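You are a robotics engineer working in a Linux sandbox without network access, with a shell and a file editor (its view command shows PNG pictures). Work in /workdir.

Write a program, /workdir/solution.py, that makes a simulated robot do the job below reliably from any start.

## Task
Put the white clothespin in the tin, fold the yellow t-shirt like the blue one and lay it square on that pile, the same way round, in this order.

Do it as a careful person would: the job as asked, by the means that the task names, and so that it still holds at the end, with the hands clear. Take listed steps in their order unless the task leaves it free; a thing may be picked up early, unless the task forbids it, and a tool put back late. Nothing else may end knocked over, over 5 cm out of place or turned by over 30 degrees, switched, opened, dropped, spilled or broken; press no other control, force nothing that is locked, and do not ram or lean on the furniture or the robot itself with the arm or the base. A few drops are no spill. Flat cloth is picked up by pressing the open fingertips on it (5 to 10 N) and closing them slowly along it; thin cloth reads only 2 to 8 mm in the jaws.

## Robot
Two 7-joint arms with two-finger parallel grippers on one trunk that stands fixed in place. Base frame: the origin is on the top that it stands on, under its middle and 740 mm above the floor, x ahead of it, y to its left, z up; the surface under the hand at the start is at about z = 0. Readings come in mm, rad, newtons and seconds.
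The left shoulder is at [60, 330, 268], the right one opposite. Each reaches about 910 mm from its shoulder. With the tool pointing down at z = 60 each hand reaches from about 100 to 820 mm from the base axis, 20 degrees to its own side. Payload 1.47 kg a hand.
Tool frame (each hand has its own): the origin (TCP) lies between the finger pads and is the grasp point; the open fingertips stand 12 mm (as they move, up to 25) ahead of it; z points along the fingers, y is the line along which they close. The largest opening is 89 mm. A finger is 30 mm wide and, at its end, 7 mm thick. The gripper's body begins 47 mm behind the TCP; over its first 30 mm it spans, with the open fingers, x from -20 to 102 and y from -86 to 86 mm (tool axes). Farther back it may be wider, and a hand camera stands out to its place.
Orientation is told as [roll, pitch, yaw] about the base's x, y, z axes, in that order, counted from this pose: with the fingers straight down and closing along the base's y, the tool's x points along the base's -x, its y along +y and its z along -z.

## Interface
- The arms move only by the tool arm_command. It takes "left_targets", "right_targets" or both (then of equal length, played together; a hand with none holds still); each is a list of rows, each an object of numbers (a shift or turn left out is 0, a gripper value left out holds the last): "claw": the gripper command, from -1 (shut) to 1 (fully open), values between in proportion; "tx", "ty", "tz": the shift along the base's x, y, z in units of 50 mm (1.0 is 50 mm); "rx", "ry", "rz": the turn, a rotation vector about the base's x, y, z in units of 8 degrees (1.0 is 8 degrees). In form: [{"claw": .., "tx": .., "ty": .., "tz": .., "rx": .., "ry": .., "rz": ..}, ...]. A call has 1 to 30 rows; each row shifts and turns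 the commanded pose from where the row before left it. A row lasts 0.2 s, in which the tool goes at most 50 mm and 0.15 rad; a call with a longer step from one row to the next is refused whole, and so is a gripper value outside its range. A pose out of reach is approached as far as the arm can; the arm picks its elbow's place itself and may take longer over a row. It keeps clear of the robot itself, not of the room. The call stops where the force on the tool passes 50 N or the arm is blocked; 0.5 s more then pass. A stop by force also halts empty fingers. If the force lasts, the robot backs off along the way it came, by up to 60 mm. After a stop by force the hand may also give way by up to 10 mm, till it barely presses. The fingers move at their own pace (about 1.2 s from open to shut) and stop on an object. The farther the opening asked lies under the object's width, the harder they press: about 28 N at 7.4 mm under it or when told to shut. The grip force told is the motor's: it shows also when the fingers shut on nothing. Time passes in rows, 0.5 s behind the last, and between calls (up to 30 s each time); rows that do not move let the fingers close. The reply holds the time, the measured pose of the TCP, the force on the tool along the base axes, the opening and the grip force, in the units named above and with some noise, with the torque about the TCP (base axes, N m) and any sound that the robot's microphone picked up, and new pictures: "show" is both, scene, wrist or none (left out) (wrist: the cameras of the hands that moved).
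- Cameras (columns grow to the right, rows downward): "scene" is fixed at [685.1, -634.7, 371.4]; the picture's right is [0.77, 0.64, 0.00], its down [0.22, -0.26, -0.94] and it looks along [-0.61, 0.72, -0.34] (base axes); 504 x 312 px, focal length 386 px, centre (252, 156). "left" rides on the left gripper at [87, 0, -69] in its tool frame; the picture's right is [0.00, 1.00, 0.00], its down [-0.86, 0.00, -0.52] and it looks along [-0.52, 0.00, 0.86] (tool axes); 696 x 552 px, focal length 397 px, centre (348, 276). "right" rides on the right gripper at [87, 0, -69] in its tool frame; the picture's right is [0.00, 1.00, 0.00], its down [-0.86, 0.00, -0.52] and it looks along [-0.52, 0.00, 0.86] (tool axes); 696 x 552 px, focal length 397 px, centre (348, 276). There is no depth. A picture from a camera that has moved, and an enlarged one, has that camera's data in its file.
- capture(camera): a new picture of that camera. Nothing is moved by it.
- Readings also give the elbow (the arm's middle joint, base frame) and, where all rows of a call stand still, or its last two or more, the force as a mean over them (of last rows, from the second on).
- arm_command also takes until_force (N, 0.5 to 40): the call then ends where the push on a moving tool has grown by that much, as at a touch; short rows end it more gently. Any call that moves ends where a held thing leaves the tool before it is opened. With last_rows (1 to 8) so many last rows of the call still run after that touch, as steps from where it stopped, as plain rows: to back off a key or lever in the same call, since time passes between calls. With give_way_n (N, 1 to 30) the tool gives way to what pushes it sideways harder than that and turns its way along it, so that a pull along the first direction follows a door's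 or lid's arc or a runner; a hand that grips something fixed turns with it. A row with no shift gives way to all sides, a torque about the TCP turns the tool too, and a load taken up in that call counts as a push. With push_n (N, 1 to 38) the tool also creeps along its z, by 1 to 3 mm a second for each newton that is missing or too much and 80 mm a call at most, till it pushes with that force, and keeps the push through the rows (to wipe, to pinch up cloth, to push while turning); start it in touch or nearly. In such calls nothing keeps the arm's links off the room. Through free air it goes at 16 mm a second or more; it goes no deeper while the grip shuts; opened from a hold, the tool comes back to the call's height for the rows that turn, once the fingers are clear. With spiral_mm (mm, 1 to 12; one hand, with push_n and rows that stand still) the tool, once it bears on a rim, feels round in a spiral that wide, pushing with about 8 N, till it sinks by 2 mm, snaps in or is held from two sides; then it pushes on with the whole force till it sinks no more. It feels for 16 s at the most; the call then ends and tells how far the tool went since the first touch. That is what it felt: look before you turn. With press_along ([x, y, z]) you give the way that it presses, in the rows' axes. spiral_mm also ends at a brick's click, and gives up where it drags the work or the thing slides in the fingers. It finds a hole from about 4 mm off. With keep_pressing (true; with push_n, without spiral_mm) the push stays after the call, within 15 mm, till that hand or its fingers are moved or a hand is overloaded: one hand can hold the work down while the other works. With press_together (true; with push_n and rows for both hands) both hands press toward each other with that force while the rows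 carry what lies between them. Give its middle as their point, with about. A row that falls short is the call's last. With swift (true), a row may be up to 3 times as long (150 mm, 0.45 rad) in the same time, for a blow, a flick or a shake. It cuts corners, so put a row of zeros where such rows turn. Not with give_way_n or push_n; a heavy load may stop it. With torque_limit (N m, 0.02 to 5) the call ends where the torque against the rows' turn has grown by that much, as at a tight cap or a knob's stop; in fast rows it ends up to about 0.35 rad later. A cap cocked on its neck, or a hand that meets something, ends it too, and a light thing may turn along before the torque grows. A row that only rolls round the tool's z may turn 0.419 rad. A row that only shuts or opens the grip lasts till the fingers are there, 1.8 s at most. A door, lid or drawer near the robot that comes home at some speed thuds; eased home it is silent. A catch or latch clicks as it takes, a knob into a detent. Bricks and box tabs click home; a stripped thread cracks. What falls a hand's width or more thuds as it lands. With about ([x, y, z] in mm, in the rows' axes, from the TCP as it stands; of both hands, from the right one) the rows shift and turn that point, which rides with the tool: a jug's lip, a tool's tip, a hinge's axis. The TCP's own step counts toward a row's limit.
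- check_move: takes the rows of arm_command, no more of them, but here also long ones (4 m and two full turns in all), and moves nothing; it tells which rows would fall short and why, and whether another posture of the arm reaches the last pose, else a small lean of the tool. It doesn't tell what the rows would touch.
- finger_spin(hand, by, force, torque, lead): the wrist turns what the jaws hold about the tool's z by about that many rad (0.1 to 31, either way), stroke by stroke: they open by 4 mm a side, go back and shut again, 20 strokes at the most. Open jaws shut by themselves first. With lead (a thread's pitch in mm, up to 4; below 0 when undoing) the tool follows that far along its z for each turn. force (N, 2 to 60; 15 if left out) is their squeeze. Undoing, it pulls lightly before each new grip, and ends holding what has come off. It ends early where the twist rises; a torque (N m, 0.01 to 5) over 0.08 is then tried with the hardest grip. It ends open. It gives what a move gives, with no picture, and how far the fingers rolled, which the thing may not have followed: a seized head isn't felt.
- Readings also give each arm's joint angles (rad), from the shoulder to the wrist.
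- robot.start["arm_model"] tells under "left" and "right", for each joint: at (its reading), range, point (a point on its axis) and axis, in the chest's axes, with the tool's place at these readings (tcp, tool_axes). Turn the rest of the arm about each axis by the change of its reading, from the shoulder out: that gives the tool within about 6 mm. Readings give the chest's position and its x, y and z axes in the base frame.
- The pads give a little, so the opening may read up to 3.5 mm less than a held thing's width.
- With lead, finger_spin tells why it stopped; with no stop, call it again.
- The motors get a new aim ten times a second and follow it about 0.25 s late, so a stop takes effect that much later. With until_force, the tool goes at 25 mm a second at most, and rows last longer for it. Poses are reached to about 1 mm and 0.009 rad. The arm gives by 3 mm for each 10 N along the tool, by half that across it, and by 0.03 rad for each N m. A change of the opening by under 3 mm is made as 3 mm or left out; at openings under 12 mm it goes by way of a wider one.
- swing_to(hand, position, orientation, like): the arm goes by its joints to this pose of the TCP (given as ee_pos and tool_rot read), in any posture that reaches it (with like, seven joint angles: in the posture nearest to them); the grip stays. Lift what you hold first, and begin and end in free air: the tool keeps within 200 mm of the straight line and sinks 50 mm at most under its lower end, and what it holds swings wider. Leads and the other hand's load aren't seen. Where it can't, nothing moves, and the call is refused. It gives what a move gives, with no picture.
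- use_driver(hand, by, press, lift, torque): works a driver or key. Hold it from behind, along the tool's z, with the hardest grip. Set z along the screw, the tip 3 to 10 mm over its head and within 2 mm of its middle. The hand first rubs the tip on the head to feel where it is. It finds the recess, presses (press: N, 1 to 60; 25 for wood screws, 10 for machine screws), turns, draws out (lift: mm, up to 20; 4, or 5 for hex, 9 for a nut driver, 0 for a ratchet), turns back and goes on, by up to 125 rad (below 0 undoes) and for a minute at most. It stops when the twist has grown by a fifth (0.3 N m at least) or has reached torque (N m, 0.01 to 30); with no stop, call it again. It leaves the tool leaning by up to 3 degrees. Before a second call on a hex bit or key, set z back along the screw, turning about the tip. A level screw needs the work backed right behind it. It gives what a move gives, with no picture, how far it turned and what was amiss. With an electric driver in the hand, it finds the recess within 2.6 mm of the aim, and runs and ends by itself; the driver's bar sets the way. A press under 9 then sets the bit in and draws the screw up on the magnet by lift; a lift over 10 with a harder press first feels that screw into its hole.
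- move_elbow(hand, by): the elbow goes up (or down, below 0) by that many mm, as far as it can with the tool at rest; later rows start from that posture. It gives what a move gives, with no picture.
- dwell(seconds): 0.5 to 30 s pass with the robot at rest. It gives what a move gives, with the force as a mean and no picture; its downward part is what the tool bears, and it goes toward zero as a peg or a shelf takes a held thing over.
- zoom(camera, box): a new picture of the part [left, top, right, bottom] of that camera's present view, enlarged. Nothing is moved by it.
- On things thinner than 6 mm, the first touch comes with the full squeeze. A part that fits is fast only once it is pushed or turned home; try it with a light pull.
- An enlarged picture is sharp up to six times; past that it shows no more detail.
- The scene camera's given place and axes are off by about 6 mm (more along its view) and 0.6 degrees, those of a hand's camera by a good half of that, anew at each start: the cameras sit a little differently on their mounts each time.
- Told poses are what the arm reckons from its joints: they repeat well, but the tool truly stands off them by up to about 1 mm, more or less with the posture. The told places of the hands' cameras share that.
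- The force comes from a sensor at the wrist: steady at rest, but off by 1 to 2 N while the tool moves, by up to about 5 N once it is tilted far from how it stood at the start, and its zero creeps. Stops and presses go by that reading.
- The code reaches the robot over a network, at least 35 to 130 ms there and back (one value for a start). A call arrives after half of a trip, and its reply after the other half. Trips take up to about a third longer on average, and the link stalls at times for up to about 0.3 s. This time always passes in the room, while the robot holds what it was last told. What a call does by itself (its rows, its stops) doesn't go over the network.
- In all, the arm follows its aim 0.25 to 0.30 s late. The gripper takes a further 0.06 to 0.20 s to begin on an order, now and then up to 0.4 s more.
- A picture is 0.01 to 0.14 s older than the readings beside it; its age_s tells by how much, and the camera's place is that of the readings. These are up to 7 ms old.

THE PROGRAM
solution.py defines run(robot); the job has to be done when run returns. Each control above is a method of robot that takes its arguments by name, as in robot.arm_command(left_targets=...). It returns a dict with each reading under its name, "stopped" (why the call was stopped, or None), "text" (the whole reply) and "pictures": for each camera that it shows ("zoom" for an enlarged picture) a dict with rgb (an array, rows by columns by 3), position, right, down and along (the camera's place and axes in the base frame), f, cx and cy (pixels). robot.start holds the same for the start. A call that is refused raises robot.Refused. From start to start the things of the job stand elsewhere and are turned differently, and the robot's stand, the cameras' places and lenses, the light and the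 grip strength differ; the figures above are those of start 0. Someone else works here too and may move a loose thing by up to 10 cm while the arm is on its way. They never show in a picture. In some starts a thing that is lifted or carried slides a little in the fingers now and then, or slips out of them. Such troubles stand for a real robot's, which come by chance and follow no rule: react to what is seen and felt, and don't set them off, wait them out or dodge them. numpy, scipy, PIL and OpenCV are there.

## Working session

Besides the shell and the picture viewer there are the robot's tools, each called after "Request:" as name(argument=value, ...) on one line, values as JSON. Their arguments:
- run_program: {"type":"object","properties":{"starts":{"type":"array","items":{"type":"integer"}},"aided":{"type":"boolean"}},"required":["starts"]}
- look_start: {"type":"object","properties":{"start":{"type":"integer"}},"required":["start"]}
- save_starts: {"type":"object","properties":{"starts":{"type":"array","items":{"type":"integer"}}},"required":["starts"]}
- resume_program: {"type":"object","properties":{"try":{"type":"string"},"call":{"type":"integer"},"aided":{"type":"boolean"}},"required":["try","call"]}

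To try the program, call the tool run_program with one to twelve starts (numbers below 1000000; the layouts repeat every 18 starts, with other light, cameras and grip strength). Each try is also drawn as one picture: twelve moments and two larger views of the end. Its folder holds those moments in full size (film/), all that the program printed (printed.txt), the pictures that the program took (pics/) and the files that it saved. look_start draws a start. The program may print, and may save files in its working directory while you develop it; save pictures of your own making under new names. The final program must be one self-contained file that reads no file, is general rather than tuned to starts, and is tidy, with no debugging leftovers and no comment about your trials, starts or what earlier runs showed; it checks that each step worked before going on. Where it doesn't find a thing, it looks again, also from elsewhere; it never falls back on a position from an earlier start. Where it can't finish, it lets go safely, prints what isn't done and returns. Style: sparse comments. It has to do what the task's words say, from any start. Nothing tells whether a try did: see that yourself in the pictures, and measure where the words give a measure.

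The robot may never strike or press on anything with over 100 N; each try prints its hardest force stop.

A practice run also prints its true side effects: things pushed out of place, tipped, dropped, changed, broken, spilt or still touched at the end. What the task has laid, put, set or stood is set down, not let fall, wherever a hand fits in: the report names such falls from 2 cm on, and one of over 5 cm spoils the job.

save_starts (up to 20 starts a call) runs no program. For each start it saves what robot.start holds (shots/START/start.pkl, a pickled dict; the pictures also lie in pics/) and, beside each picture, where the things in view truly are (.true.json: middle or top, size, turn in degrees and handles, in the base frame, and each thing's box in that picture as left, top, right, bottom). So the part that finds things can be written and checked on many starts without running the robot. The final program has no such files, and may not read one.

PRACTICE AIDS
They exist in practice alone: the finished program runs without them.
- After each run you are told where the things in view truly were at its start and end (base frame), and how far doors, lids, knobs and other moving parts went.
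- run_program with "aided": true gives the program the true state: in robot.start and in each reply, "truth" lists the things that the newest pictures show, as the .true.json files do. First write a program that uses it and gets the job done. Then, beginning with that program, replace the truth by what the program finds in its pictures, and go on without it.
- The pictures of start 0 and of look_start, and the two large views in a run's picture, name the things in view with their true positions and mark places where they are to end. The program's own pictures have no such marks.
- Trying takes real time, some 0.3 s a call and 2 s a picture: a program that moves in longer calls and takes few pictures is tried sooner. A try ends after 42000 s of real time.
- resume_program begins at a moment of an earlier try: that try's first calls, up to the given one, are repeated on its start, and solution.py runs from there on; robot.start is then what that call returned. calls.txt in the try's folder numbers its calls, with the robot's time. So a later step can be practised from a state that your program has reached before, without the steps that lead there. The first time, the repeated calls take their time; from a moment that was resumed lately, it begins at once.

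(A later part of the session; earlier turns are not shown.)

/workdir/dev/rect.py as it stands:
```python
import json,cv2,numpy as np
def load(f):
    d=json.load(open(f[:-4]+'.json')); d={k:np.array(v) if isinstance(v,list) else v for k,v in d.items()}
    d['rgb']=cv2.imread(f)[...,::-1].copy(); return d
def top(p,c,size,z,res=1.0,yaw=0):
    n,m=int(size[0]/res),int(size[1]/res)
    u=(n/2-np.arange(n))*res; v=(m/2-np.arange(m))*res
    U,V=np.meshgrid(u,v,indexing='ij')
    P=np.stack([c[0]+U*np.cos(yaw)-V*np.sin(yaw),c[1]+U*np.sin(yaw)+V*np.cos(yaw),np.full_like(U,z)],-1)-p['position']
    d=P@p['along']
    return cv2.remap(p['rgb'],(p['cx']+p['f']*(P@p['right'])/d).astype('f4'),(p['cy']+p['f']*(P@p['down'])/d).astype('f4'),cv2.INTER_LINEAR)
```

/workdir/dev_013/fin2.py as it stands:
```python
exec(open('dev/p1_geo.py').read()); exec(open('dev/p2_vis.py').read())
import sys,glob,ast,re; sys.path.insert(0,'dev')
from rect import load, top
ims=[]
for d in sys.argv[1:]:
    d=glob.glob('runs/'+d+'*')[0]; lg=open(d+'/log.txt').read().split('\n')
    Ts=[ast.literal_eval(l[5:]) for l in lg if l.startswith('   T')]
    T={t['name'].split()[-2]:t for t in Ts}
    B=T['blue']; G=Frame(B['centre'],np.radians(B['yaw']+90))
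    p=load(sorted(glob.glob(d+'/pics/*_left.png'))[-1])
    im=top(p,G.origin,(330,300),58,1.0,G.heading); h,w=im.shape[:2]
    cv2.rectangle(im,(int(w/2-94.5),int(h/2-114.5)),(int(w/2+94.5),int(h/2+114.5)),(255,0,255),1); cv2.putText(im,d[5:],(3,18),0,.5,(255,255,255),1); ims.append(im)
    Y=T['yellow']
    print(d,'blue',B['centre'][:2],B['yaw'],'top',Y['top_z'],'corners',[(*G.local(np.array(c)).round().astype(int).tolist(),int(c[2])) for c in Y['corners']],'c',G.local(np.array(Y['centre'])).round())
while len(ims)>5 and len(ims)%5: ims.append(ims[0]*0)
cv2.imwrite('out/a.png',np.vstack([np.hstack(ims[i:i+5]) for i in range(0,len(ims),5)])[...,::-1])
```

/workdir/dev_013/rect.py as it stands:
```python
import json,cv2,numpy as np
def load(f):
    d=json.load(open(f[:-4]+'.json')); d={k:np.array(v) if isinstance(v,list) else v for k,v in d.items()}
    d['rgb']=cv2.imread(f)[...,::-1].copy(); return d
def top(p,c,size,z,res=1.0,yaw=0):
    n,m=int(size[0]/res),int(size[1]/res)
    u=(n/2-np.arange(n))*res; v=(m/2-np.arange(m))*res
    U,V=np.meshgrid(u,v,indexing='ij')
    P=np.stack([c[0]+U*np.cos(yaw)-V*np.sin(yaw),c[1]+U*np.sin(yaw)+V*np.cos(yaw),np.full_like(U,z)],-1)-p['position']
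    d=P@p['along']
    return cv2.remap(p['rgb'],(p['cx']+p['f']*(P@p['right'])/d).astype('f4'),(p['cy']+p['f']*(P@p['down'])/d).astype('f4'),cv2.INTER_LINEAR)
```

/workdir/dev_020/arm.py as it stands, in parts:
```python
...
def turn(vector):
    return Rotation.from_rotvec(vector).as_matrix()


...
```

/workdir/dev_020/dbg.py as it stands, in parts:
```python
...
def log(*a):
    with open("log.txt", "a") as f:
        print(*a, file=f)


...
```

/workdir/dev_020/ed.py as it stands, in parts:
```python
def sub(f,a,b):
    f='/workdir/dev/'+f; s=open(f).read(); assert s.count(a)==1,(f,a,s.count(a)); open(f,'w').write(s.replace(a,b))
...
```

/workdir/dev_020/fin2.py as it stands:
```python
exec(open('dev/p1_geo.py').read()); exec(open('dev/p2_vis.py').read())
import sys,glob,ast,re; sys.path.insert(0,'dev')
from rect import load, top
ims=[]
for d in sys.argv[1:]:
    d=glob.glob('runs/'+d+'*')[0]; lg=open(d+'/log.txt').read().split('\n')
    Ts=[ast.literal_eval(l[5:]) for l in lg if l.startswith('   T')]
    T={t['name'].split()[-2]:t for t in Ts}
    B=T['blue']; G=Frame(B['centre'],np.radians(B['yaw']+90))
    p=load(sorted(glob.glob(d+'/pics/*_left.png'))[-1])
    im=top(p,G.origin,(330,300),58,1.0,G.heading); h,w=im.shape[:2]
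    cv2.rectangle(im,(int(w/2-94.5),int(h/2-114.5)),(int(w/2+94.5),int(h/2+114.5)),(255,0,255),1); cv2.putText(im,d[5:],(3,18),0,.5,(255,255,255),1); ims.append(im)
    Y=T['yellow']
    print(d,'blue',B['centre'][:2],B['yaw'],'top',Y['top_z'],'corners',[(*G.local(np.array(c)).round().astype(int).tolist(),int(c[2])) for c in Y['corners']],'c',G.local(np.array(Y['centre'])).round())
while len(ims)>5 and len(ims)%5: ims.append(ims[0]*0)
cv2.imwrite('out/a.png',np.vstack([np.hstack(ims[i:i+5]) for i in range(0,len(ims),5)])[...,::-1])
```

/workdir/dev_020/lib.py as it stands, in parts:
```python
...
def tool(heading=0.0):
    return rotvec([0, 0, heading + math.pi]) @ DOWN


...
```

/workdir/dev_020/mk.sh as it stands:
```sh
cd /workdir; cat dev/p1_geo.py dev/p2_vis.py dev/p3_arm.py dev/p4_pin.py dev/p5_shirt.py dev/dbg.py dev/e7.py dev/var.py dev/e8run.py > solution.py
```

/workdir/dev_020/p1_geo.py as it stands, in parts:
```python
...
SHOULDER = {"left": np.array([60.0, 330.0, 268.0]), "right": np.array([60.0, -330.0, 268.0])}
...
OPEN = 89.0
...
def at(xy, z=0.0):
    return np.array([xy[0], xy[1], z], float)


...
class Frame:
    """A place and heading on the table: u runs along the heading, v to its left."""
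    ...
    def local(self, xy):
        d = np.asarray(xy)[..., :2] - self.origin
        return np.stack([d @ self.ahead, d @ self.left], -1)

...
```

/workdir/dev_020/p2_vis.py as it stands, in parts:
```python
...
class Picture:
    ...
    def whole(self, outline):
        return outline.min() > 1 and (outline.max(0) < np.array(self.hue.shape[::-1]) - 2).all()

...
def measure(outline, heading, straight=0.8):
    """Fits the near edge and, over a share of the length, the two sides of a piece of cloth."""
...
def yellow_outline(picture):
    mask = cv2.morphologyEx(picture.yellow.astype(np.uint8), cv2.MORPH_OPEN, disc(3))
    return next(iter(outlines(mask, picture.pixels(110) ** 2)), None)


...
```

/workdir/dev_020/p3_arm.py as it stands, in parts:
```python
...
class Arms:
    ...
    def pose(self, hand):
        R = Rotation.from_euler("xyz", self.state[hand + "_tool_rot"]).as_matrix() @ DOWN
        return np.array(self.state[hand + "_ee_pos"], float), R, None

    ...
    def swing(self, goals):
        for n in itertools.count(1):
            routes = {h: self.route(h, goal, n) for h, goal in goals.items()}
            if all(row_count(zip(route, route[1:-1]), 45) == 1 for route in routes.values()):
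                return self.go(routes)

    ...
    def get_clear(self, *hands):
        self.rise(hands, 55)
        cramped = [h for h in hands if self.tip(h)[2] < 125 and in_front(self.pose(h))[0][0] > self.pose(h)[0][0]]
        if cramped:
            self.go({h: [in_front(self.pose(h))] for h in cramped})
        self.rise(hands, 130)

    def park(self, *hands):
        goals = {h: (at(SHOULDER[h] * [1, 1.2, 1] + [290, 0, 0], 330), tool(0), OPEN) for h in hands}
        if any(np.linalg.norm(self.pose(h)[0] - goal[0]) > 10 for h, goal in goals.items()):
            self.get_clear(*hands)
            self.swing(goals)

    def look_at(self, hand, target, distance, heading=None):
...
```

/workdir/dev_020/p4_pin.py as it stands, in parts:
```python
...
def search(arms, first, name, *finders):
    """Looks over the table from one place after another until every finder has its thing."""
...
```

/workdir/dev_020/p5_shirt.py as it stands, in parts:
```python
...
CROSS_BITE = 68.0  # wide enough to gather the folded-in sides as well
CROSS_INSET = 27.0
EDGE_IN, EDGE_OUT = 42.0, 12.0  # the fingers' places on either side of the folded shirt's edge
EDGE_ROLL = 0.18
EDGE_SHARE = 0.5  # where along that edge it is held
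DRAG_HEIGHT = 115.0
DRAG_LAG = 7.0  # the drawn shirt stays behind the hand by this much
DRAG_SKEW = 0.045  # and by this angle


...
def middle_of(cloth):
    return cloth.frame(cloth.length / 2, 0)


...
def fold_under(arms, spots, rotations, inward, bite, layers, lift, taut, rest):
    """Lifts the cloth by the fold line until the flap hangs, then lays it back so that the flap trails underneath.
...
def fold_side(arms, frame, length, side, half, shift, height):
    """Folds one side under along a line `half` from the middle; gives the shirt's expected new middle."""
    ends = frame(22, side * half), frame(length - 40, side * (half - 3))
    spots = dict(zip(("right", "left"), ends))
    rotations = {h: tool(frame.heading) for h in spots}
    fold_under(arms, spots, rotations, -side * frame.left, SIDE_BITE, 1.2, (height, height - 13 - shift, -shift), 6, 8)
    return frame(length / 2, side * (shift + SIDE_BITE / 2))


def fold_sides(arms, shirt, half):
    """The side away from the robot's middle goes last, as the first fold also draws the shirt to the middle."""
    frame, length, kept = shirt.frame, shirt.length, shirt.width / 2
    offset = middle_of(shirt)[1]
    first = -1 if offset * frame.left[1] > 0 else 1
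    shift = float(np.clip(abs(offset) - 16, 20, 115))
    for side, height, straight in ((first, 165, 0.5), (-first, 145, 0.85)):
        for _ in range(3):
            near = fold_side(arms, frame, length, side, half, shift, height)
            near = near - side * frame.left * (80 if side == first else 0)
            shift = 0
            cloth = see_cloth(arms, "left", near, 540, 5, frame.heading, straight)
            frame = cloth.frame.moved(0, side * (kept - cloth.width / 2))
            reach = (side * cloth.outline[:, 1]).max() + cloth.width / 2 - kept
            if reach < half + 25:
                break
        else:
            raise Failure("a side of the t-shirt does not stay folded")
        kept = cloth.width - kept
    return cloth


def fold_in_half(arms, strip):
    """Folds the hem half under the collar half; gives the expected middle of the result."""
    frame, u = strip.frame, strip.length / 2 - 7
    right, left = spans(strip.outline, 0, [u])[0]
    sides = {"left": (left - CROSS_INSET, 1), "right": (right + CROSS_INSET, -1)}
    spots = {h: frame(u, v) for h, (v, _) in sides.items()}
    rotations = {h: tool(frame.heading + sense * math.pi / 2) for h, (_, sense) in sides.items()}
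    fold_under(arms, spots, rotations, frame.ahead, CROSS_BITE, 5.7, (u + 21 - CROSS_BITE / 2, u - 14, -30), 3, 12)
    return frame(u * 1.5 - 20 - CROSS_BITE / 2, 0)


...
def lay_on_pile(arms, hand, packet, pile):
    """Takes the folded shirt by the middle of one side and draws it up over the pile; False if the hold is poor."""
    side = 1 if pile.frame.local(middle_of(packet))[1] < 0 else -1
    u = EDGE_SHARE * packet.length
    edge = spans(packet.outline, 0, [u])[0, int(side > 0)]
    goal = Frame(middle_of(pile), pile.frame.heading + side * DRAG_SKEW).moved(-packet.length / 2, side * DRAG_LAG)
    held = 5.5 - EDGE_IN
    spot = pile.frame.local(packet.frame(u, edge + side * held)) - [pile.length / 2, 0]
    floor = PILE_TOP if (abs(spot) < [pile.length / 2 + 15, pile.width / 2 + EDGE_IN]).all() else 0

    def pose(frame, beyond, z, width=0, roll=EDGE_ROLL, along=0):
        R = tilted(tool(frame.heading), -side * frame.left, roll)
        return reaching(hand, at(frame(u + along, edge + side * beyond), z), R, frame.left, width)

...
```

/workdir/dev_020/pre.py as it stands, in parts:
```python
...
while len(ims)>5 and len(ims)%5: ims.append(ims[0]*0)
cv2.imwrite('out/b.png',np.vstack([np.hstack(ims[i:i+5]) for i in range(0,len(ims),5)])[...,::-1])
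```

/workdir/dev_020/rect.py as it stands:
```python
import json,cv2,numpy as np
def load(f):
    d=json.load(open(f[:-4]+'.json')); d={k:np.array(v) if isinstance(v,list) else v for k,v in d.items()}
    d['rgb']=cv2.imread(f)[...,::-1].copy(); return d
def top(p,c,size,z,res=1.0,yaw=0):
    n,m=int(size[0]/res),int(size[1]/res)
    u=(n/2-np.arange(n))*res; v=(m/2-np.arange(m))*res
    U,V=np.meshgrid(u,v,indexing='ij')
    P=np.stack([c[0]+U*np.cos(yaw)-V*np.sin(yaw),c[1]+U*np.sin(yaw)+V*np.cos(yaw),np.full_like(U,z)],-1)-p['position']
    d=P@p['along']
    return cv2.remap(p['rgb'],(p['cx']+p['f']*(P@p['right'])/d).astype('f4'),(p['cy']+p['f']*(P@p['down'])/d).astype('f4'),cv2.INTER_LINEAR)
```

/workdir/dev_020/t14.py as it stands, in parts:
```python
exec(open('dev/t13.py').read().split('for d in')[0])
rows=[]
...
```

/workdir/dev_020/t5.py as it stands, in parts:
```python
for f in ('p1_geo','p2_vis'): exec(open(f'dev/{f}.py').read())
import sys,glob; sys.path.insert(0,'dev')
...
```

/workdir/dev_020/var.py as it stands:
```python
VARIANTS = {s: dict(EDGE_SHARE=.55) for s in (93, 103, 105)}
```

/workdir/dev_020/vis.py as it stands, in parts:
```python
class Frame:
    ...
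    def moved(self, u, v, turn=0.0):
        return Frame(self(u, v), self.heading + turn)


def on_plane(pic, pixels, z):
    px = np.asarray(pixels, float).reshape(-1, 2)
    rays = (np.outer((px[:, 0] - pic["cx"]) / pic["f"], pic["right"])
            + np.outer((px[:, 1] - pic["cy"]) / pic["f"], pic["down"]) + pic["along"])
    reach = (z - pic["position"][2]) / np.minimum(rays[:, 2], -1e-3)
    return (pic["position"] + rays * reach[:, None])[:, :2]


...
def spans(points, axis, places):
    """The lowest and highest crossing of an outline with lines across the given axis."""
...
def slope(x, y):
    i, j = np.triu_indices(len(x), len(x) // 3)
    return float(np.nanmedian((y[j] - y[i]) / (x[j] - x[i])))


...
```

```bash
cd /workdir; for d in runs/021_start106 runs/022_start99; do echo == $d; grep -E "STEP|COLLAR|see_cloth|push_n|SHORT|until" $d/log.txt | cut -c1-170; ls $d/pics; done
cat > dev/seq.py <<'EOF'
for f in ('p1_geo','p2_vis','p3_arm','p4_pin','p5_shirt'): exec(open(f'dev/{f}.py').read())
import sys,glob; sys.path.insert(0,'dev')
from rect import load, top
rows=[]
for arg in sys.argv[1:]:
    d,z,n=arg.split(':'); z=float(z); ims=[]; c0=None
    for f in sorted(glob.glob('runs/'+d+'*/pics/*_left.png'))[-int(n):]:
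        p=load(f); P=Picture(p); o=yellow_outline(P)
        if o is None: continue
        c0=c0 or measure(P.on_plane(o,z),0.1,.8)
        im=top(p,middle_of(c0),(300,270),z,1.0,c0.frame.heading); h,w=im.shape[:2]
        cv2.rectangle(im,(int(w/2-94.5),int(h/2-114.5)),(int(w/2+94.5),int(h/2+114.5)),(255,0,255),1); cv2.putText(im,d+' '+f.split('/')[-1][:3],(3,18),0,.5,(255,255,255),1); ims.append(im)
    rows.append(ims)
n=max(map(len,rows))
cv2.imwrite('out/b.png',np.vstack([np.hstack(r+[r[0]*0]*(n-len(r))) for r in rows])[...,::-1])
EOF
python3 dev/seq.py 021:18:5 022:60:4
```

```text
== runs/021_start106
   see_cloth Cloth(F(350,-0,11) 228x187 v -103..109)
COLLAR [-12.   3. 213.]
STEP {'side': 1, 'way': 30, 'mode': 'u'}
167.4 w1677 ['push_n']  l [510, 84, 14] f=[-0.5, 0.0, 0.4] w=31.6
168.6 w1710 ['push_n']  l [510, 84, 10] f=[-0.8, 0.5, 2.4] w=31.6
169.7 w1742 ['push_n']  l [511, 84, 9] f=[-1.6, 0.6, 4.2] w=31.9
176.5 w1966 ['push_n']  l [511, 83, 8] f=[-1.3, -0.8, 4.9] w=2.8
   see_cloth Cloth(F(357,7,12) 217x185 v -99..106)
COLLAR [  4.   4. 205.]
STEP {'side': -1, 'way': 30, 'mode': 'u', 'lift': 50}
193.4 w2300 ['push_n']  l [529, -19, 15] f=[-0.7, 0.0, 0.6] w=31.6
194.5 w2352 ['push_n']  l [529, -19, 10] f=[-0.7, 0.3, 2.0] w=31.6
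195.7 w2423 ['push_n']  l [529, -19, 8] f=[-1.2, 0.9, 4.4] w=31.6
198.5 w2618 ['push_n']  l [529, -20, 9] f=[-1.1, 0.0, 5.3] w=5.3
   see_cloth Cloth(F(364,3,9) 226x200 v -114..119)
COLLAR [-24.   3. 233.]
STEP {'side': 1, 'way': 25, 'mode': 'slide', 'force': 1.5}
216.1 w2993 ['until_force'] stopped in row 9 (left hand): the force on the tool changed by as much as was as l [526, 71, 9] f=[-0.7, -0.5, 2.0] w=19.9
   see_cloth Cloth(F(366,12,14) 228x201 v -114..120)
COLLAR [-24.   3. 234.]
STEP {'side': -1, 'way': 25, 'mode': 'v'}
228.2 w3142 ['push_n']  l [555, -34, 14] f=[-0.7, 0.0, 0.4] w=31.9
229.4 w3178 ['push_n']  l [555, -34, 9] f=[-0.8, 0.1, 1.7] w=31.9
230.6 w3221 ['push_n']  l [555, -34, 7] f=[-1.2, 0.7, 4.1] w=32.5
237.2 w3461 ['push_n']  l [555, -34, 7] f=[-0.4, 0.2, 5.0] w=4.5
   see_cloth Cloth(F(372,11,10) 225x206 v -117..124)
COLLAR [-37.   3. 241.]
117_left.json
117_left.png
121_left.json
121_left.png
136_left.json
136_left.png
151_left.json
151_left.png
161_left.json
161_left.png
176_left.json
176_left.png
== runs/022_start99
   see_cloth Cloth(F(418,312,17) 223x199 v -106..107)
COLLAR [ 12.   1. 213.]
STEP {'side': -1, 'way': 22, 'mode': 'v', 'inset': 30}
210.2 w2824 ['push_n']  l [592, 317, 56] f=[0.3, -0.1, 0.4] w=32.1
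211.4 w2854 ['push_n']  l [593, 317, 51] f=[-0.5, -0.2, 3.5] w=32.1
218.3 w3199 ['push_n']  l [594, 317, 50] f=[0.8, 0.2, 4.7] w=4.1
   see_cloth Cloth(F(422,308,17) 221x190 v -101..102)
COLLAR [ -7.   0. 202.]
STEP {'side': 1, 'way': 25, 'mode': 'u'}
235.1 w3614 ['push_n']  l [564, 411, 57] f=[0.2, 0.1, 0.2] w=31.6
236.3 w3657 ['push_n']  l [564, 412, 52] f=[-0.1, 0.0, 1.3] w=31.6
237.6 w3702 ['push_n']  l [564, 412, 50] f=[-0.4, 0.1, 3.6] w=32.1
240.6 w3834 ['push_n']  l [564, 411, 49] f=[-0.4, -1.2, 4.7] w=3.2
   see_cloth Cloth(F(427,316,18) 226x209 v -112..112)
COLLAR [ 16.  -0. 223.]
STEP {'side': -1, 'way': 25, 'mode': 'slide', 'force': 1.5}
257.4 w4112 ['until_force'] stopped in row 9 (left hand): the force on the tool changed by as much as was as l [605, 322, 53] f=[-0.2, 0.2, 1.4] w=20.0
   see_cloth Cloth(F(429,309,19) 224x200 v -107..108)
COLLAR [  1.   1. 215.]
137_left.json
137_left.png
140_left.json
140_left.png
154_left.json
154_left.png
169_left.json
169_left.png
179_left.json
179_left.png
```

View /workdir/out/b.png

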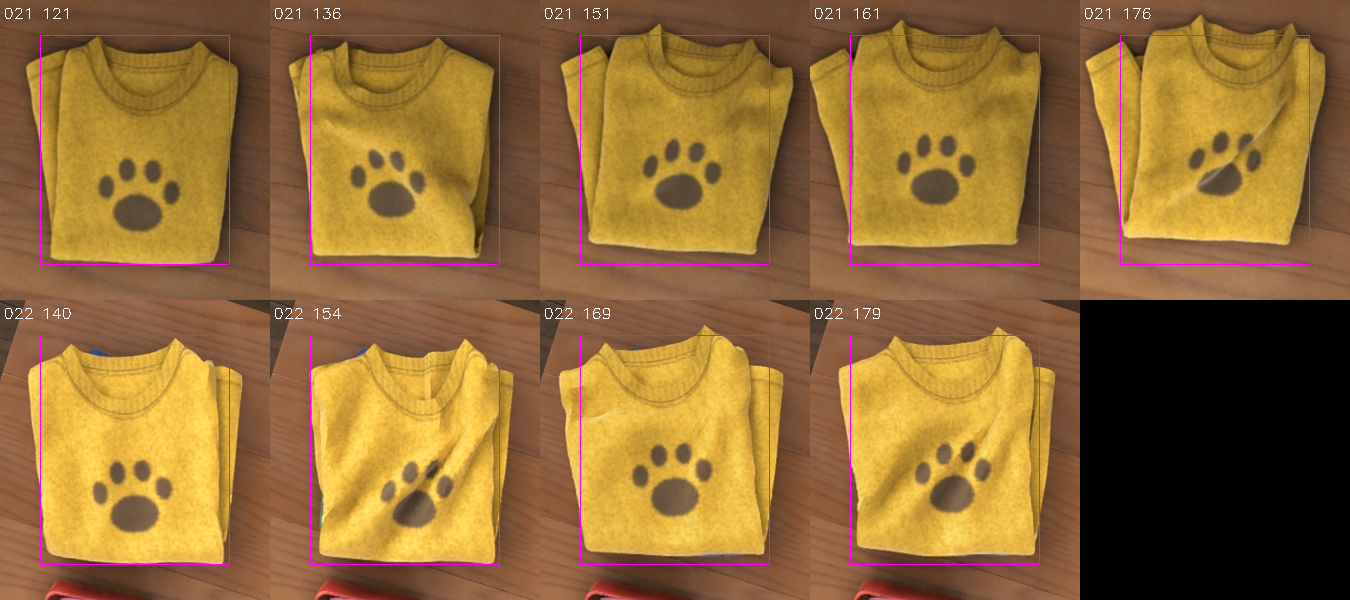

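```bash
cd /workdir; cat > dev/t15.py <<'EOF'
exec(open('dev/p1_geo.py').read())
import sys,ast,re
np.set_printoptions(linewidth=200)
for d in sys.argv[1:]:
    Y=None; print(d)
    for l in open(d+'/log.txt'):
        if l.startswith('   T') and 'yellow' in l: Y=ast.literal_eval(l[5:])
        m=re.search(r'see_cloth Cloth\(F\((-?\d+),(-?\d+),(-?\d+)\) (\d+)x(\d+) v (\S+)',l)
        if m and Y and int(m[5])<205:
            F=Frame((int(m[1]),int(m[2])),math.radians(int(m[3])))
            extra=[v for k,v in Y.items() if k not in('name','centre','corners','top_z','own_corners')]
            print('  ',m[4],m[5],m[6],'own',[(*F.local(np.array(c)).round().astype(int).tolist(),int(c[2])) for c in Y['own_corners']],[F.local(np.array(e)).round().astype(int).tolist() if isinstance(e,list) else e for e in extra])
print(Y)
EOF
python3 dev/t15.py runs/020*
```

```text
runs/020_start100
   446 184 -94..95) own [(2, 23, 2), (6, -29, 2), (341, 55, 1), (341, 9, 5)] [0.53, [433, 10]]
   232 189 -98..101) own [(202, 34, 18), (197, -37, 15), (148, 32, 14), (151, 0, 9)] [0.29, [219, 10]]
   231 188 -97..99) own [(201, 34, 18), (196, -37, 15), (147, 32, 14), (150, 0, 9)] [0.29, [218, 10]]
   228 189 -98..100) own [(204, 38, 53), (201, -40, 49), (146, 36, 55), (148, 1, 50)] [0.29, [218, 13]]
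runs/020_start102
   447 174 -90..89) own [(-4, 26, 2), (-3, -25, 2), (333, -11, 5), (332, -66, 2)] [0.5, [427, -4]]
   223 180 -94..95) own [(202, 38, 7), (205, -48, 8), (118, -1, 9), (120, -55, 9)] [0.27, [203, -7]]
   221 179 -93..94) own [(202, 39, 7), (204, -47, 8), (118, 1, 9), (119, -54, 9)] [0.27, [203, -6]]
   222 185 -102..95) own [(199, 46, 49), (204, -48, 49), (118, 5, 51), (121, -50, 52)] [0.28, [203, -1]]
runs/020_start103
   448 171 -87..88) own [(-1, 12, 2), (8, -10, 2), (351, 28, 12), (335, 79, 1)] [0.49, [432, 14]]
   229 181 -96..97) own [(210, 34, 3), (197, -14, 14), (146, 7, 21), (140, 72, 10)] [0.27, [214, 16]]
   227 178 -95..96) own [(209, 33, 3), (196, -15, 14), (145, 6, 21), (139, 71, 10)] [0.27, [213, 15]]
   224 187 -100..98) own [(204, 36, 48), (199, -27, 51), (147, 4, 61), (137, 72, 51)] [0.28, [211, 19]]
runs/020_start104
   447 171 -91..89) own [(1, 20, 2), (4, -19, 2), (341, -15, 8), (336, 11, 16)] [0.5, [433, -2]]
runs/020_start105
   444 173 -89..92) own [(-4, 30, 3), (6, -17, 1), (347, 25, 13), (329, 55, 4)] [0.5, [429, 8]]
   229 184 -97..104) own [(210, 57, 4), (191, -39, 20), (138, 2, 19), (139, 39, 11)] [0.28, [214, 2]]
   227 181 -96..103) own [(209, 58, 4), (190, -39, 20), (137, 2, 19), (138, 40, 11)] [0.28, [213, 2]]
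   226 191 -99..100) own [(205, 68, 43), (199, -45, 50), (137, 9, 59), (135, 42, 47)] [0.29, [212, 14]]
runs/020_start106
   444 169 -87..95) own [(-9, 31, 2), (-2, -13, 1), (338, 7, 12), (330, 14, 14)] [0.49, [425, 0]]
   229 191 -104..111) own [(214, 68, 8), (204, -23, 7), (137, -11, 19), (128, -7, 18)] [0.28, [210, -13]]
   227 187 -102..110) own [(214, 68, 8), (204, -23, 7), (137, -11, 19), (128, -7, 18)] [0.28, [210, -13]]
   222 185 -98..103) own [(208, 73, 50), (203, -20, 50), (137, -8, 60), (126, -2, 59)] [0.28, [209, 1]]
runs/020_start90
   444 173 -92..93) own [(-3, 33, 2), (-2, -28, 2), (334, -10, 5), (330, -59, 1)] [0.5, [424, -9]]
   222 186 -97..99) own [(205, 53, 7), (203, -42, 7), (128, 10, 9), (137, -41, 9)] [0.27, [205, -12]]
   221 182 -95..98) own [(204, 53, 7), (202, -42, 7), (127, 10, 9), (136, -41, 9)] [0.27, [204, -12]]
   221 193 -102..108) own [(199, 59, 48), (202, -46, 48), (125, 17, 50), (136, -40, 51)] [0.28, [204, -4]]
runs/020_start93
   447 170 -87..93) own [(1, 34, 2), (5, -18, 1), (335, 52, 1), (347, -12, 5)] [0.5, [434, -7]]
   234 187 -99..106) own [(198, 64, 4), (184, -24, 17), (150, 38, 8), (139, -28, 14)] [0.29, [218, -16]]
   232 186 -99..104) own [(197, 65, 4), (183, -24, 17), (149, 38, 8), (138, -27, 14)] [0.29, [218, -16]]
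   228 187 -98..100) own [(192, 68, 46), (191, -20, 50), (147, 43, 48), (139, -26, 55)] [0.29, [218, -9]]
runs/020_start96
   447 169 -87..87) own [(5, 10, 2), (8, -18, 2), (347, -39, 5), (351, 4, 11)] [0.49, [432, -7]]
   233 182 -96..97) own [(206, 41, 5), (197, -31, 15), (147, -31, 10), (146, 17, 22)] [0.27, [216, -4]]
   231 180 -94..97) own [(205, 41, 5), (196, -31, 15), (146, -31, 10), (145, 17, 22)] [0.27, [215, -4]]
   227 180 -97..101) own [(201, 48, 51), (200, -38, 48), (145, -36, 53), (143, 17, 61)] [0.28, [213, -4]]
runs/020_start97
   443 168 -94..86) own [(2, 17, 2), (-9, -35, 2), (326, -39, 1), (342, 32, 21)] [0.48, [421, -15]]
   226 183 -99..102) own [(193, 33, 15), (213, -55, 11), (128, -21, 5), (137, 35, 29)] [0.27, [208, -9]]
   224 180 -98..101) own [(193, 33, 15), (213, -55, 11), (128, -21, 5), (137, 35, 29)] [0.27, [208, -9]]
   225 186 -104..105) own [(193, 46, 50), (213, -56, 54), (127, -20, 47), (135, 39, 66)] [0.28, [207, -5]]
runs/020_start98
   448 173 -92..88) own [(-1, 14, 2), (10, -12, 1), (352, 55, 1), (334, 22, 5)] [0.5, [431, 16]]
   225 186 -99..100) own [(189, 28, 23), (199, -29, 11), (162, 31, 15), (138, 11, 14)] [0.28, [212, 20]]
   223 183 -99..99) own [(188, 29, 23), (198, -28, 11), (161, 32, 15), (137, 12, 14)] [0.28, [211, 21]]
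   224 186 -99..100) own [(200, 32, 54), (198, -41, 49), (158, 31, 54), (134, 6, 52)] [0.28, [210, 23]]
runs/020_start99
   443 174 -91..90) own [(-5, 39, 2), (3, -27, 1), (345, 10, 5), (328, -51, 1)] [0.5, [427, -3]]
   227 191 -98..100) own [(211, 51, 9), (205, -46, 7), (140, 25, 9), (132, -47, 9)] [0.28, [211, 3]]
   224 189 -97..99) own [(209, 51, 9), (203, -46, 7), (138, 25, 9), (130, -47, 9)] [0.28, [209, 3]]
   223 198 -106..107) own [(200, 61, 49), (201, -43, 48), (133, 38, 51), (133, -38, 51)] [0.29, [206, 13]]
{'name': 'yellow t-shirt', 'centre': [510.0, 343.0, 53.0], 'corners': [[443.0, 227.0, 59.0], [630.0, 263.0, 46.0], [566.0, 471.0, 54.0], [398.0, 396.0, 49.0]], 'top_z': 74.0, 'own_corners': [[592.0, 429.0, 49.0], [624.0, 330.0, 48.0], [535.0, 387.0, 51.0], [557.0, 314.0, 51.0]], 'lies_open': 0.29, 'neck': [612.0, 385.0, 45.0]}
```

```bash
cd /workdir; cat > dev/t16.py <<'EOF'
exec(open('dev/t13.py').read().split('for d in')[0])
def tips(c):
    end = c.outline[c.outline[:, 0] > c.length - 30]
    a = cv2.convexHull(end.astype(np.float32))[:, 0]; b=np.roll(a,-1,0)
    i=np.argmax(np.linalg.norm(a-b,axis=1)*((a[:,0]>c.length-12)&(b[:,0]>c.length-12)))
    return (a[i,1]+b[i,1])/2
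R=[]
for d in sys.argv[1:]:
    fs=sorted(glob.glob(d+'/pics/*_left.png')); one=st=None
    for f in fs[-9:]:
        p=load(f); P=Picture(p); o=yellow_outline(P)
        if o is None or not P.whole(o): continue
        c=measure(P.on_plane(o,5),0.1,.5)
        if c.length>400 and 220<c.width<290: one=c
        elif c.length>400 and c.width<200: st=measure(P.on_plane(o,5),0.1,.85)
    if not(one and st): continue
    side=1 if one.outline[:,1].max()<-one.outline[:,1].min() else -1
    us=np.linspace(40,230,12); free=spans(one.outline,0,us)[:,int(side<0)]; k=np.polyfit(us,free,1)
    mid=lambda u: np.polyval(k,u)+side*166
    e=spans(one.outline,0,[25,215,395])[:,int(side>0)]
    d1=side*(e-mid(np.array([25,215,395]))); neck=side*(tips(one)-mid(440))
    e2=spans(st.outline,0,[25,215,395]); n2=tips(st)
    f_sh=side*(e2[2,int(side>0)]-n2); s_sh=-side*(e2[2,int(side<0)]-n2); w=np.diff(e2)[:,0]
    R.append((*d1,neck,d1[2]-neck,f_sh,s_sh,w[0],w[0]-d1[0],side*math.degrees(k[0]),side))
    print(d[5:].ljust(13),'first %+d'%side,'d1',d1.round(),'neck %+.0f'%neck,'| from neck: first %.0f -> %.0f second %.0f'%R[-1][4:7],'| hem w %.0f second %.0f'%R[-1][7:9],'free slope %.1f'%R[-1][9])
R=np.array(R)
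for s in (1,-1): print(s,R[R[:,-1]==s].mean(0).round(1),'\n  ',R[R[:,-1]==s].std(0).round(1))
EOF
python3 dev/t16.py runs/020* runs/013*
```

```text
020_start100  first -1 d1 [95. 97. 92.] neck +3 | from neck: first 89 -> 99 second 78 | hem w 183 second 88 free slope -0.6
020_start102  first +1 d1 [93. 94. 89.] neck +4 | from neck: first 86 -> 85 second 83 | hem w 179 second 85 free slope -0.5
020_start103  first -1 d1 [82. 89. 90.] neck -2 | from neck: first 92 -> 98 second 74 | hem w 172 second 89 free slope -1.4
020_start104  first -1 d1 [81. 81. 77.] neck -4 | from neck: first 80 -> 83 second 83 | hem w 156 second 74 free slope -0.3
020_start105  first -1 d1 [81. 83. 83.] neck -4 | from neck: first 87 -> 89 second 78 | hem w 175 second 94 free slope -0.7
020_start106  first -1 d1 [80. 83. 80.] neck -2 | from neck: first 82 -> 86 second 82 | hem w 174 second 94 free slope -0.9
020_start90   first +1 d1 [95. 94. 93.] neck +1 | from neck: first 91 -> 89 second 82 | hem w 183 second 88 free slope -0.3
020_start93   first -1 d1 [77. 79. 77.] neck -4 | from neck: first 81 -> 82 second 81 | hem w 177 second 100 free slope -0.7
020_start96   first +1 d1 [82. 81. 82.] neck -3 | from neck: first 85 -> 89 second 81 | hem w 166 second 84 free slope -0.3
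020_start97   first +1 d1 [80. 85. 87.] neck -0 | from neck: first 87 -> 91 second 66 | hem w 177 second 97 free slope -3.1
020_start98   first -1 d1 [84. 88. 91.] neck -2 | from neck: first 94 -> 104 second 73 | hem w 167 second 83 free slope -1.1
020_start99   first +1 d1 [88. 87. 89.] neck +2 | from neck: first 87 -> 91 second 84 | hem w 182 second 94 free slope -0.1
013_start55   first -1 d1 [81. 81. 82.] neck -2 | from neck: first 85 -> 89 second 82 | hem w 172 second 90 free slope -0.4
013_start56   first -1 d1 [82. 87. 88.] neck -3 | from neck: first 91 -> 90 second 82 | hem w 176 second 94 free slope -1.2
013_start57   first -1 d1 [81. 87. 87.] neck -4 | from neck: first 91 -> 91 second 78 | hem w 179 second 98 free slope -1.1
013_start58   first +1 d1 [93. 87. 82.] neck -1 | from neck: first 83 -> 83 second 84 | hem w 180 second 87 free slope 0.3
013_start59   first -1 d1 [81. 87. 88.] neck -2 | from neck: first 90 -> 95 second 74 | hem w 170 second 89 free slope -1.7
013_start61   first +1 d1 [86. 88. 88.] neck +2 | from neck: first 86 -> 88 second 81 | hem w 175 second 89 free slope -0.6
013_start63   first +1 d1 [85. 82. 82.] neck -1 | from neck: first 83 -> 84 second 80 | hem w 166 second 82 free slope 0.0
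013_start64   first -1 d1 [79. 84. 83.] neck -2 | from neck: first 85 -> 87 second 78 | hem w 173 second 94 free slope -0.8
013_start67   first -1 d1 [79. 85. 87.] neck -0 | from neck: first 87 -> 98 second 71 | hem w 170 second 91 free slope -1.4
013_start71   first -1 d1 [79. 83. 83.] neck -3 | from neck: first 87 -> 88 second 72 | hem w 177 second 98 free slope -1.4
1 [ 87.7  87.1  86.3   0.5  85.8  87.5  80.2 176.   88.4  -0.6   1. ] 
   [5.2 4.4 3.9 2.2 2.5 3.  5.5 6.1 4.7 1.  0. ]
-1 [ 81.7  85.3  85.   -2.3  87.3  91.3  77.5 172.9  91.2  -1.   -1. ] 
   [4.2 4.3 4.8 1.8 4.  6.2 4.  6.2 6.4 0.4 0. ]
```

```bash
cd /workdir; sed -n '/^def lay_on_pile/,/^def [a-k,m-z]/p' dev_013/p5_shirt.py; grep -n "EDGE_\|DRAG" dev_013/p5_shirt.py | head; python3 dev/t12.py runs/013* runs/01[789]*; python3 dev/fin2.py 013_start55 013_start56 013_start57 013_start58 013_start59 013_start61 013_start63 013_start64 013_start67 013_start71
```

```text
def lay_on_pile(arms, hand, packet, pile):
    """Takes the folded shirt by the middle of one side and draws it up over the pile; False if the hold is poor."""
    side = 1 if packet.frame.local(middle_of(pile))[1] > 0 else -1
    u = EDGE_SHARE * packet.length
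    edge = spans(packet.outline, 0, [u])[0, int(side > 0)]
    goal = pile.frame.moved((pile.length - packet.length) / 2, 0)

    def pose(frame, beyond, z, width=0, roll=EDGE_ROLL):
        R = tilted(tool(frame.heading), -side * frame.left, roll)
        return reaching(hand, at(frame(u, edge + side * beyond), z), R, frame.left, width)

    # Only the outer finger travels, so that the layers under the inner one don't shift.
    bite = EDGE_IN + EDGE_OUT
    held = 5.5 - EDGE_IN
    poses = {hand: pose(packet.frame, (EDGE_OUT - EDGE_IN) / 2, 13, bite)}
    thickness = pinch(arms, poses, 9, -side * packet.frame.left * (bite - 11) / 2)

    def let_go(frame, beyond, z):
        arms.play({hand: [pose(frame, beyond + (w - 11) / 2, z, w) for w in np.linspace(11, 70, 6)[1:]]})
        arms.rise([hand], z + 60)

    if thickness < 6.2:
        let_go(packet.frame, held, 10)
        return False
    run_up = min(230.0, side * -goal.local(packet.frame(u, 0))[1] - 40)
    arms.go({hand: [pose(packet.frame, held, 22), pose(packet.frame, held + 15, DRAG_HEIGHT, roll=0)]}, step=20)
    arms.go({hand: [pose(goal, held - way, DRAG_HEIGHT, roll=0) for way in (run_up, 120)]}, step=25)
    arms.go({hand: [pose(goal, held - 30, DRAG_HEIGHT, roll=0), pose(goal, held + OVER, PILE_TOP + 20)]}, step=20)
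    let_go(goal, held + OVER, PILE_TOP + 20)
    return True


def fold_and_stack(arms):
9:EDGE_IN, EDGE_OUT = 42.0, 12.0  # the fingers' places on either side of the folded shirt's edge
10:EDGE_ROLL = 0.18
11:DRAG_HEIGHT = 115.0
12:EDGE_SHARE = 0.47
154:    u = EDGE_SHARE * packet.length
158:    def pose(frame, beyond, z, width=0, roll=EDGE_ROLL):
163:    bite = EDGE_IN + EDGE_OUT
164:    held = 5.5 - EDGE_IN
165:    poses = {hand: pose(packet.frame, (EDGE_OUT - EDGE_IN) / 2, 13, bite)}
176:    arms.go({hand: [pose(packet.frame, held, 22), pose(packet.frame, held + 15, DRAG_HEIGHT, roll=0)]}, step=20)
runs/013_start55 edges: fold -12 right -13 collar -1 left +12 size 225x187 vs 216x175 turn -5.3 fill 0.88
runs/013_start56 edges: fold -10 right -14 collar -3 left +18 size 223x194 vs 215x174 turn -3.9 fill 0.87
runs/013_start57 edges: fold -11 right -25 collar -6 left +13 size 222x191 vs 217x176 turn -6.5 fill 0.86
runs/013_start58 edges: fold -6 right -8 collar +7 left +15 size 227x183 vs 215x173 turn -0.8 fill 0.85
runs/013_start59 edges: fold -11 right -5 collar -0 left +9 size 224x179 vs 214x174 turn -4.3 fill 0.88
runs/013_start61 edges: fold -15 right -14 collar -2 left +13 size 230x190 vs 218x176 turn -6.2 fill 0.85
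runs/013_start63 edges: fold -5 right -3 collar +10 left +16 size 227x180 vs 213x172 turn -0.9 fill 0.85
runs/013_start64 edges: fold -8 right -12 collar +0 left +9 size 222x179 vs 215x174 turn -4.3 fill 0.84
runs/013_start67 edges: fold -17 right -10 collar -5 left +21 size 222x181 vs 213x172 turn -7.9 fill 0.84
runs/013_start71 edges: fold -13 right -13 collar +1 left +9 size 221x181 vs 209x170 turn -3.0 fill 0.85
runs/017_start63 no pile
runs/018_start63 no pile
runs/019_start63 no pile
runs/013_start55 blue [453.0, 408.0] -102.0 top 82.0 corners [(81, -98, 61), (89, 88, 58), (-104, 92, 49), (-113, -79, 60)] c [-15.   2.]
runs/013_start56 blue [455.0, 666.0] -83.0 top 79.0 corners [(-116, -82, 49), (76, -106, 49), (88, 95, 63), (-104, 99, 62)] c [-14.   4.]
runs/013_start57 blue [448.0, 677.0] -89.0 top 86.0 corners [(71, -111, 62), (88, 90, 69), (-101, 101, 51), (-118, -83, 52)] c [-15.   2.]
runs/013_start58 blue [479.0, 377.0] -85.0 top 77.0 corners [(-114, -83, 51), (96, -87, 61), (79, 103, 64), (-109, 91, 59)] c [-13.   4.]
runs/013_start59 blue [488.0, 653.0] -99.0 top 76.0 corners [(83, -90, 56), (88, 96, 56), (-106, 96, 50), (-121, -76, 51)] c [-15.   7.]
runs/013_start61 blue [407.0, 299.0] -75.0 top 78.0 corners [(-126, -72, 52), (84, -90, 58), (84, 91, 46), (-106, 102, 53)] c [-16.   7.]
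runs/013_start63 blue [522.0, 342.0] -76.0 top 85.0 corners [(-112, -80, 56), (100, -74, 73), (82, 103, 55), (-105, 92, 50)] c [-11.   7.]
runs/013_start64 blue [486.0, 644.0] -74.0 top 83.0 corners [(-114, -71, 49), (84, -97, 59), (92, 87, 63), (-99, 92, 67)] c [-10.   4.]
runs/013_start67 blue [498.0, 462.0] -80.0 top 87.0 corners [(-123, -71, 58), (75, -100, 53), (73, 88, 43), (-104, 108, 48)] c [-21.   4.]
runs/013_start71 blue [494.0, 657.0] -94.0 top 89.0 corners [(85, -92, 58), (75, 102, 55), (-107, 89, 65), (-116, -83, 60)] c [-15.   4.]
```

View /workdir/out/a.png

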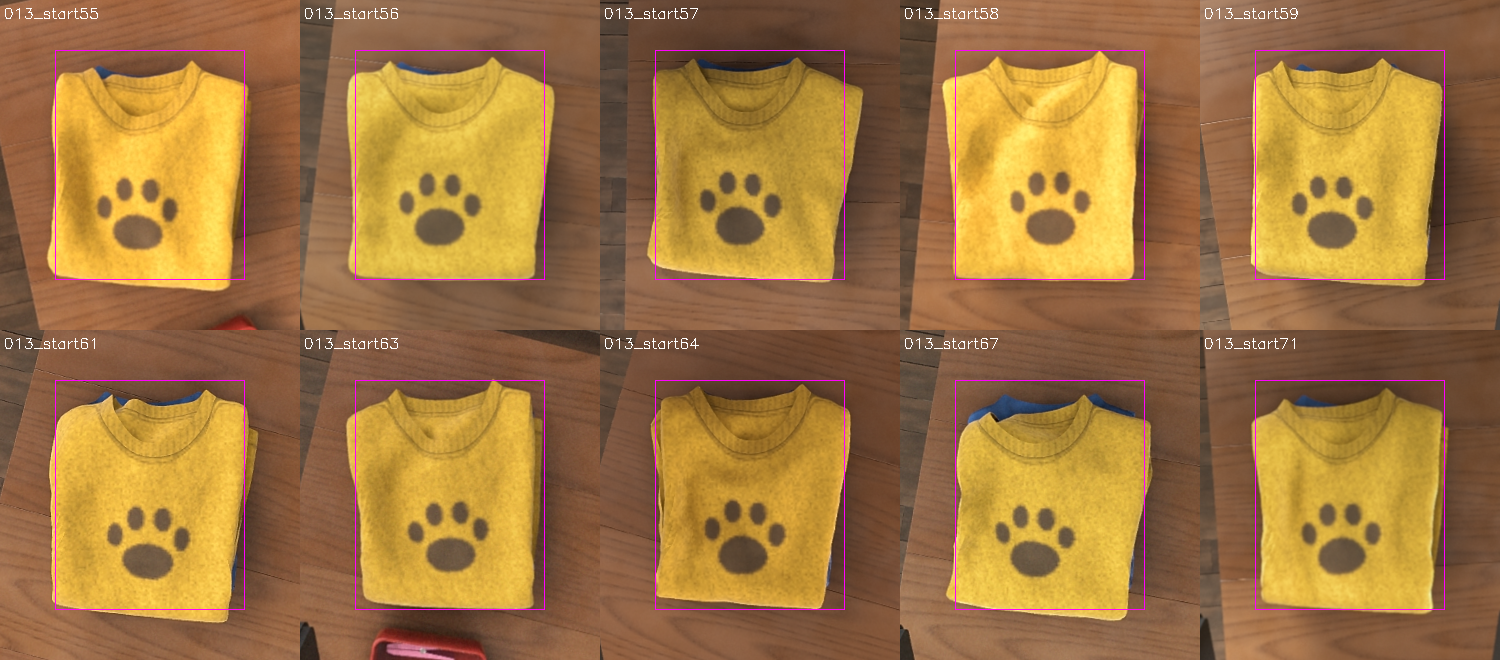

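```bash
cd /workdir; cat dev/ed.py; python3 - <<'EOF'
import sys; sys.path.insert(0,'dev')
from ed import *
f='dev/p5_shirt.py'
sub(f,'''CROSS_INSET = 27.0
''','''CROSS_INSET = 27.0
HANDS_APART = 110.0  # the closest that the two grippers work side by side
HEM_TAPER = 8.0  # the hem half spreads when it is turned under, so it is folded narrower
''')
sub(f,'''EDGE_SHARE = 0.5  # where along that edge it is held
DRAG_HEIGHT = 115.0
DRAG_LAG = 7.0  # the drawn shirt stays behind the hand by this much
DRAG_SKEW = 0.045  # and by this angle
''','''EDGE_SHARE = 0.51  # where along that edge it is held
DRAG_HEIGHT = 115.0
DRAG_LAG = 4.0  # the drawn shirt stays behind the hand by this much
''')
sub(f,"Frame(middle_of(pile), pile.frame.heading + side * DRAG_SKEW).moved(-packet.length / 2, side * DRAG_LAG)","pile.frame.moved((pile.length - packet.length) / 2, side * DRAG_LAG)")
sub(f,"frame(22, side * half), frame(length - 40, side * (half - 3))","frame(22, side * (half - HEM_TAPER)), frame(length - 40, side * (half + 1))")
sub(f,'''def fold_sides(arms, shirt, half):''','''def line_beside(cloth, side, distance):
    """The frame that runs along one side of the cloth, this far inside it."""
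    us = np.linspace(40, 230, 12)
    edge = spans(cloth.outline, 0, us)[:, int(side > 0)]
    lean = slope(us, edge)
    return cloth.frame.moved(0, np.median(edge - lean * us) - side * distance, math.atan(lean))


def fold_sides(arms, shirt, half):''')
sub(f,'''            frame = cloth.frame.moved(0, side * (kept - cloth.width / 2))
''','''            frame = line_beside(cloth, -side, kept)
''')
sub(f,'''    frame, u = strip.frame, strip.length / 2 - 7
    right, left = spans(strip.outline, 0, [u])[0]
    sides = {"left": (left - CROSS_INSET, 1), "right": (right + CROSS_INSET, -1)}
    spots = {h: frame(u, v) for h, (v, _) in sides.items()}
    rotations = {h: tool(frame.heading + sense * math.pi / 2) for h, (_, sense) in sides.items()}
    fold_under(arms, spots, rotations, frame.ahead, CROSS_BITE, 5.7, (u + 21 - CROSS_BITE / 2, u - 14, -30), 3, 12)
    return frame(u * 1.5 - 20 - CROSS_BITE / 2, 0)
''','''    u = strip.length / 2 - 7
    hem, waist, chest = spans(strip.outline, 0, [40, u, strip.length - 60])
    crease = strip.frame.moved(u, waist.mean(), math.atan2(chest.mean() - hem.mean(), strip.length - 100))
    apart = max(np.ptp(waist) - 2 * CROSS_INSET, HANDS_APART)
    sides = {"left": 1, "right": -1}
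    spots = {h: crease(0, side * apart / 2) for h, side in sides.items()}
    rotations = {h: tool(crease.heading + side * math.pi / 2) for h, side in sides.items()}
    fold_under(arms, spots, rotations, crease.ahead, CROSS_BITE, 5.7, (u + 21 - CROSS_BITE / 2, u - 14, -30), 3, 12)
    return crease(u / 2 - 20 - CROSS_BITE / 2, 0)
''')
f='dev/p3_arm.py'
sub(f,'''    def park(self, *hands):
        goals = {h: (at(SHOULDER[h] * [1, 1.2, 1] + [290, 0, 0], 330), tool(0), OPEN) for h in hands}
        if any(np.linalg.norm(self.pose(h)[0] - goal[0]) > 10 for h, goal in goals.items()):
            self.get_clear(*hands)
            self.swing(goals)
''','''    def withdraw(self, *hands):
        goals = {h: (at(SHOULDER[h] * [1, 1.2, 1] + [290, 0, 0], 330), tool(0), OPEN) for h in hands}
        if all(np.linalg.norm(self.pose(h)[0] - goal[0]) < 10 for h, goal in goals.items()):
            return True
        self.get_clear(*hands)
        return self.swing(goals)

    def park(self, *hands):
        """Where one arm is in the other's way, both withdraw in turn."""
        if not self.withdraw(*hands):
            for hand in ("left", "right", "left"):
                self.withdraw(hand)
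''')
EOF
echo "VARIANTS = {}" > dev/var.py; sh dev/mk.sh; for n in 0 14 7 3; do python3 dev/mock.py $n 2>&1 | tail -4; done; rm -f log.txt
```

```text
def sub(f,a,b):
    f='/workdir/dev/'+f; s=open(f).read(); assert s.count(a)==1,(f,a,s.count(a)); open(f,'w').write(s.replace(a,b))
def between(f,a,b,new):
    f='/workdir/dev/'+f; s=open(f).read(); i=s.index(a); j=s.index(b,i) if b else len(s); open(f,'w').write(s[:i]+new+s[j:])
t 149 stage 4 pin [ 0. -8.] packet [-0.  4.] 2.6
  File "/workdir/dev/mock.py", line 55, in arm_command
    s.j[h] += S.wrap(S.polar(h, (s.p[h], s.R[h]))[3] - a) * (1 if h == 'left' else -1); assert abs(s.j[h]) < 3.2
                                                                                               ^^^^^^^^^^^^^^^^^
AssertionError
t 153 stage 4 pin [-0. -8.] packet [0. 4.] 2.5
t 164 stage 4 pin [ 0. -8.] packet [0. 4.] 2.6Traceback (most recent call last):
  File "<stdin>", line 4, in <module>
  File "/workdir/dev/ed.py", line 2, in sub
    f='/workdir/dev/'+f; s=open(f).read(); assert s.count(a)==1,(f,a,s.count(a)); open(f,'w').write(s.replace(a,b))
                           ~~~~^^^
FileNotFoundError: [Errno 2] No such file or directory: '/workdir/dev/dev/p5_shirt.py'
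```

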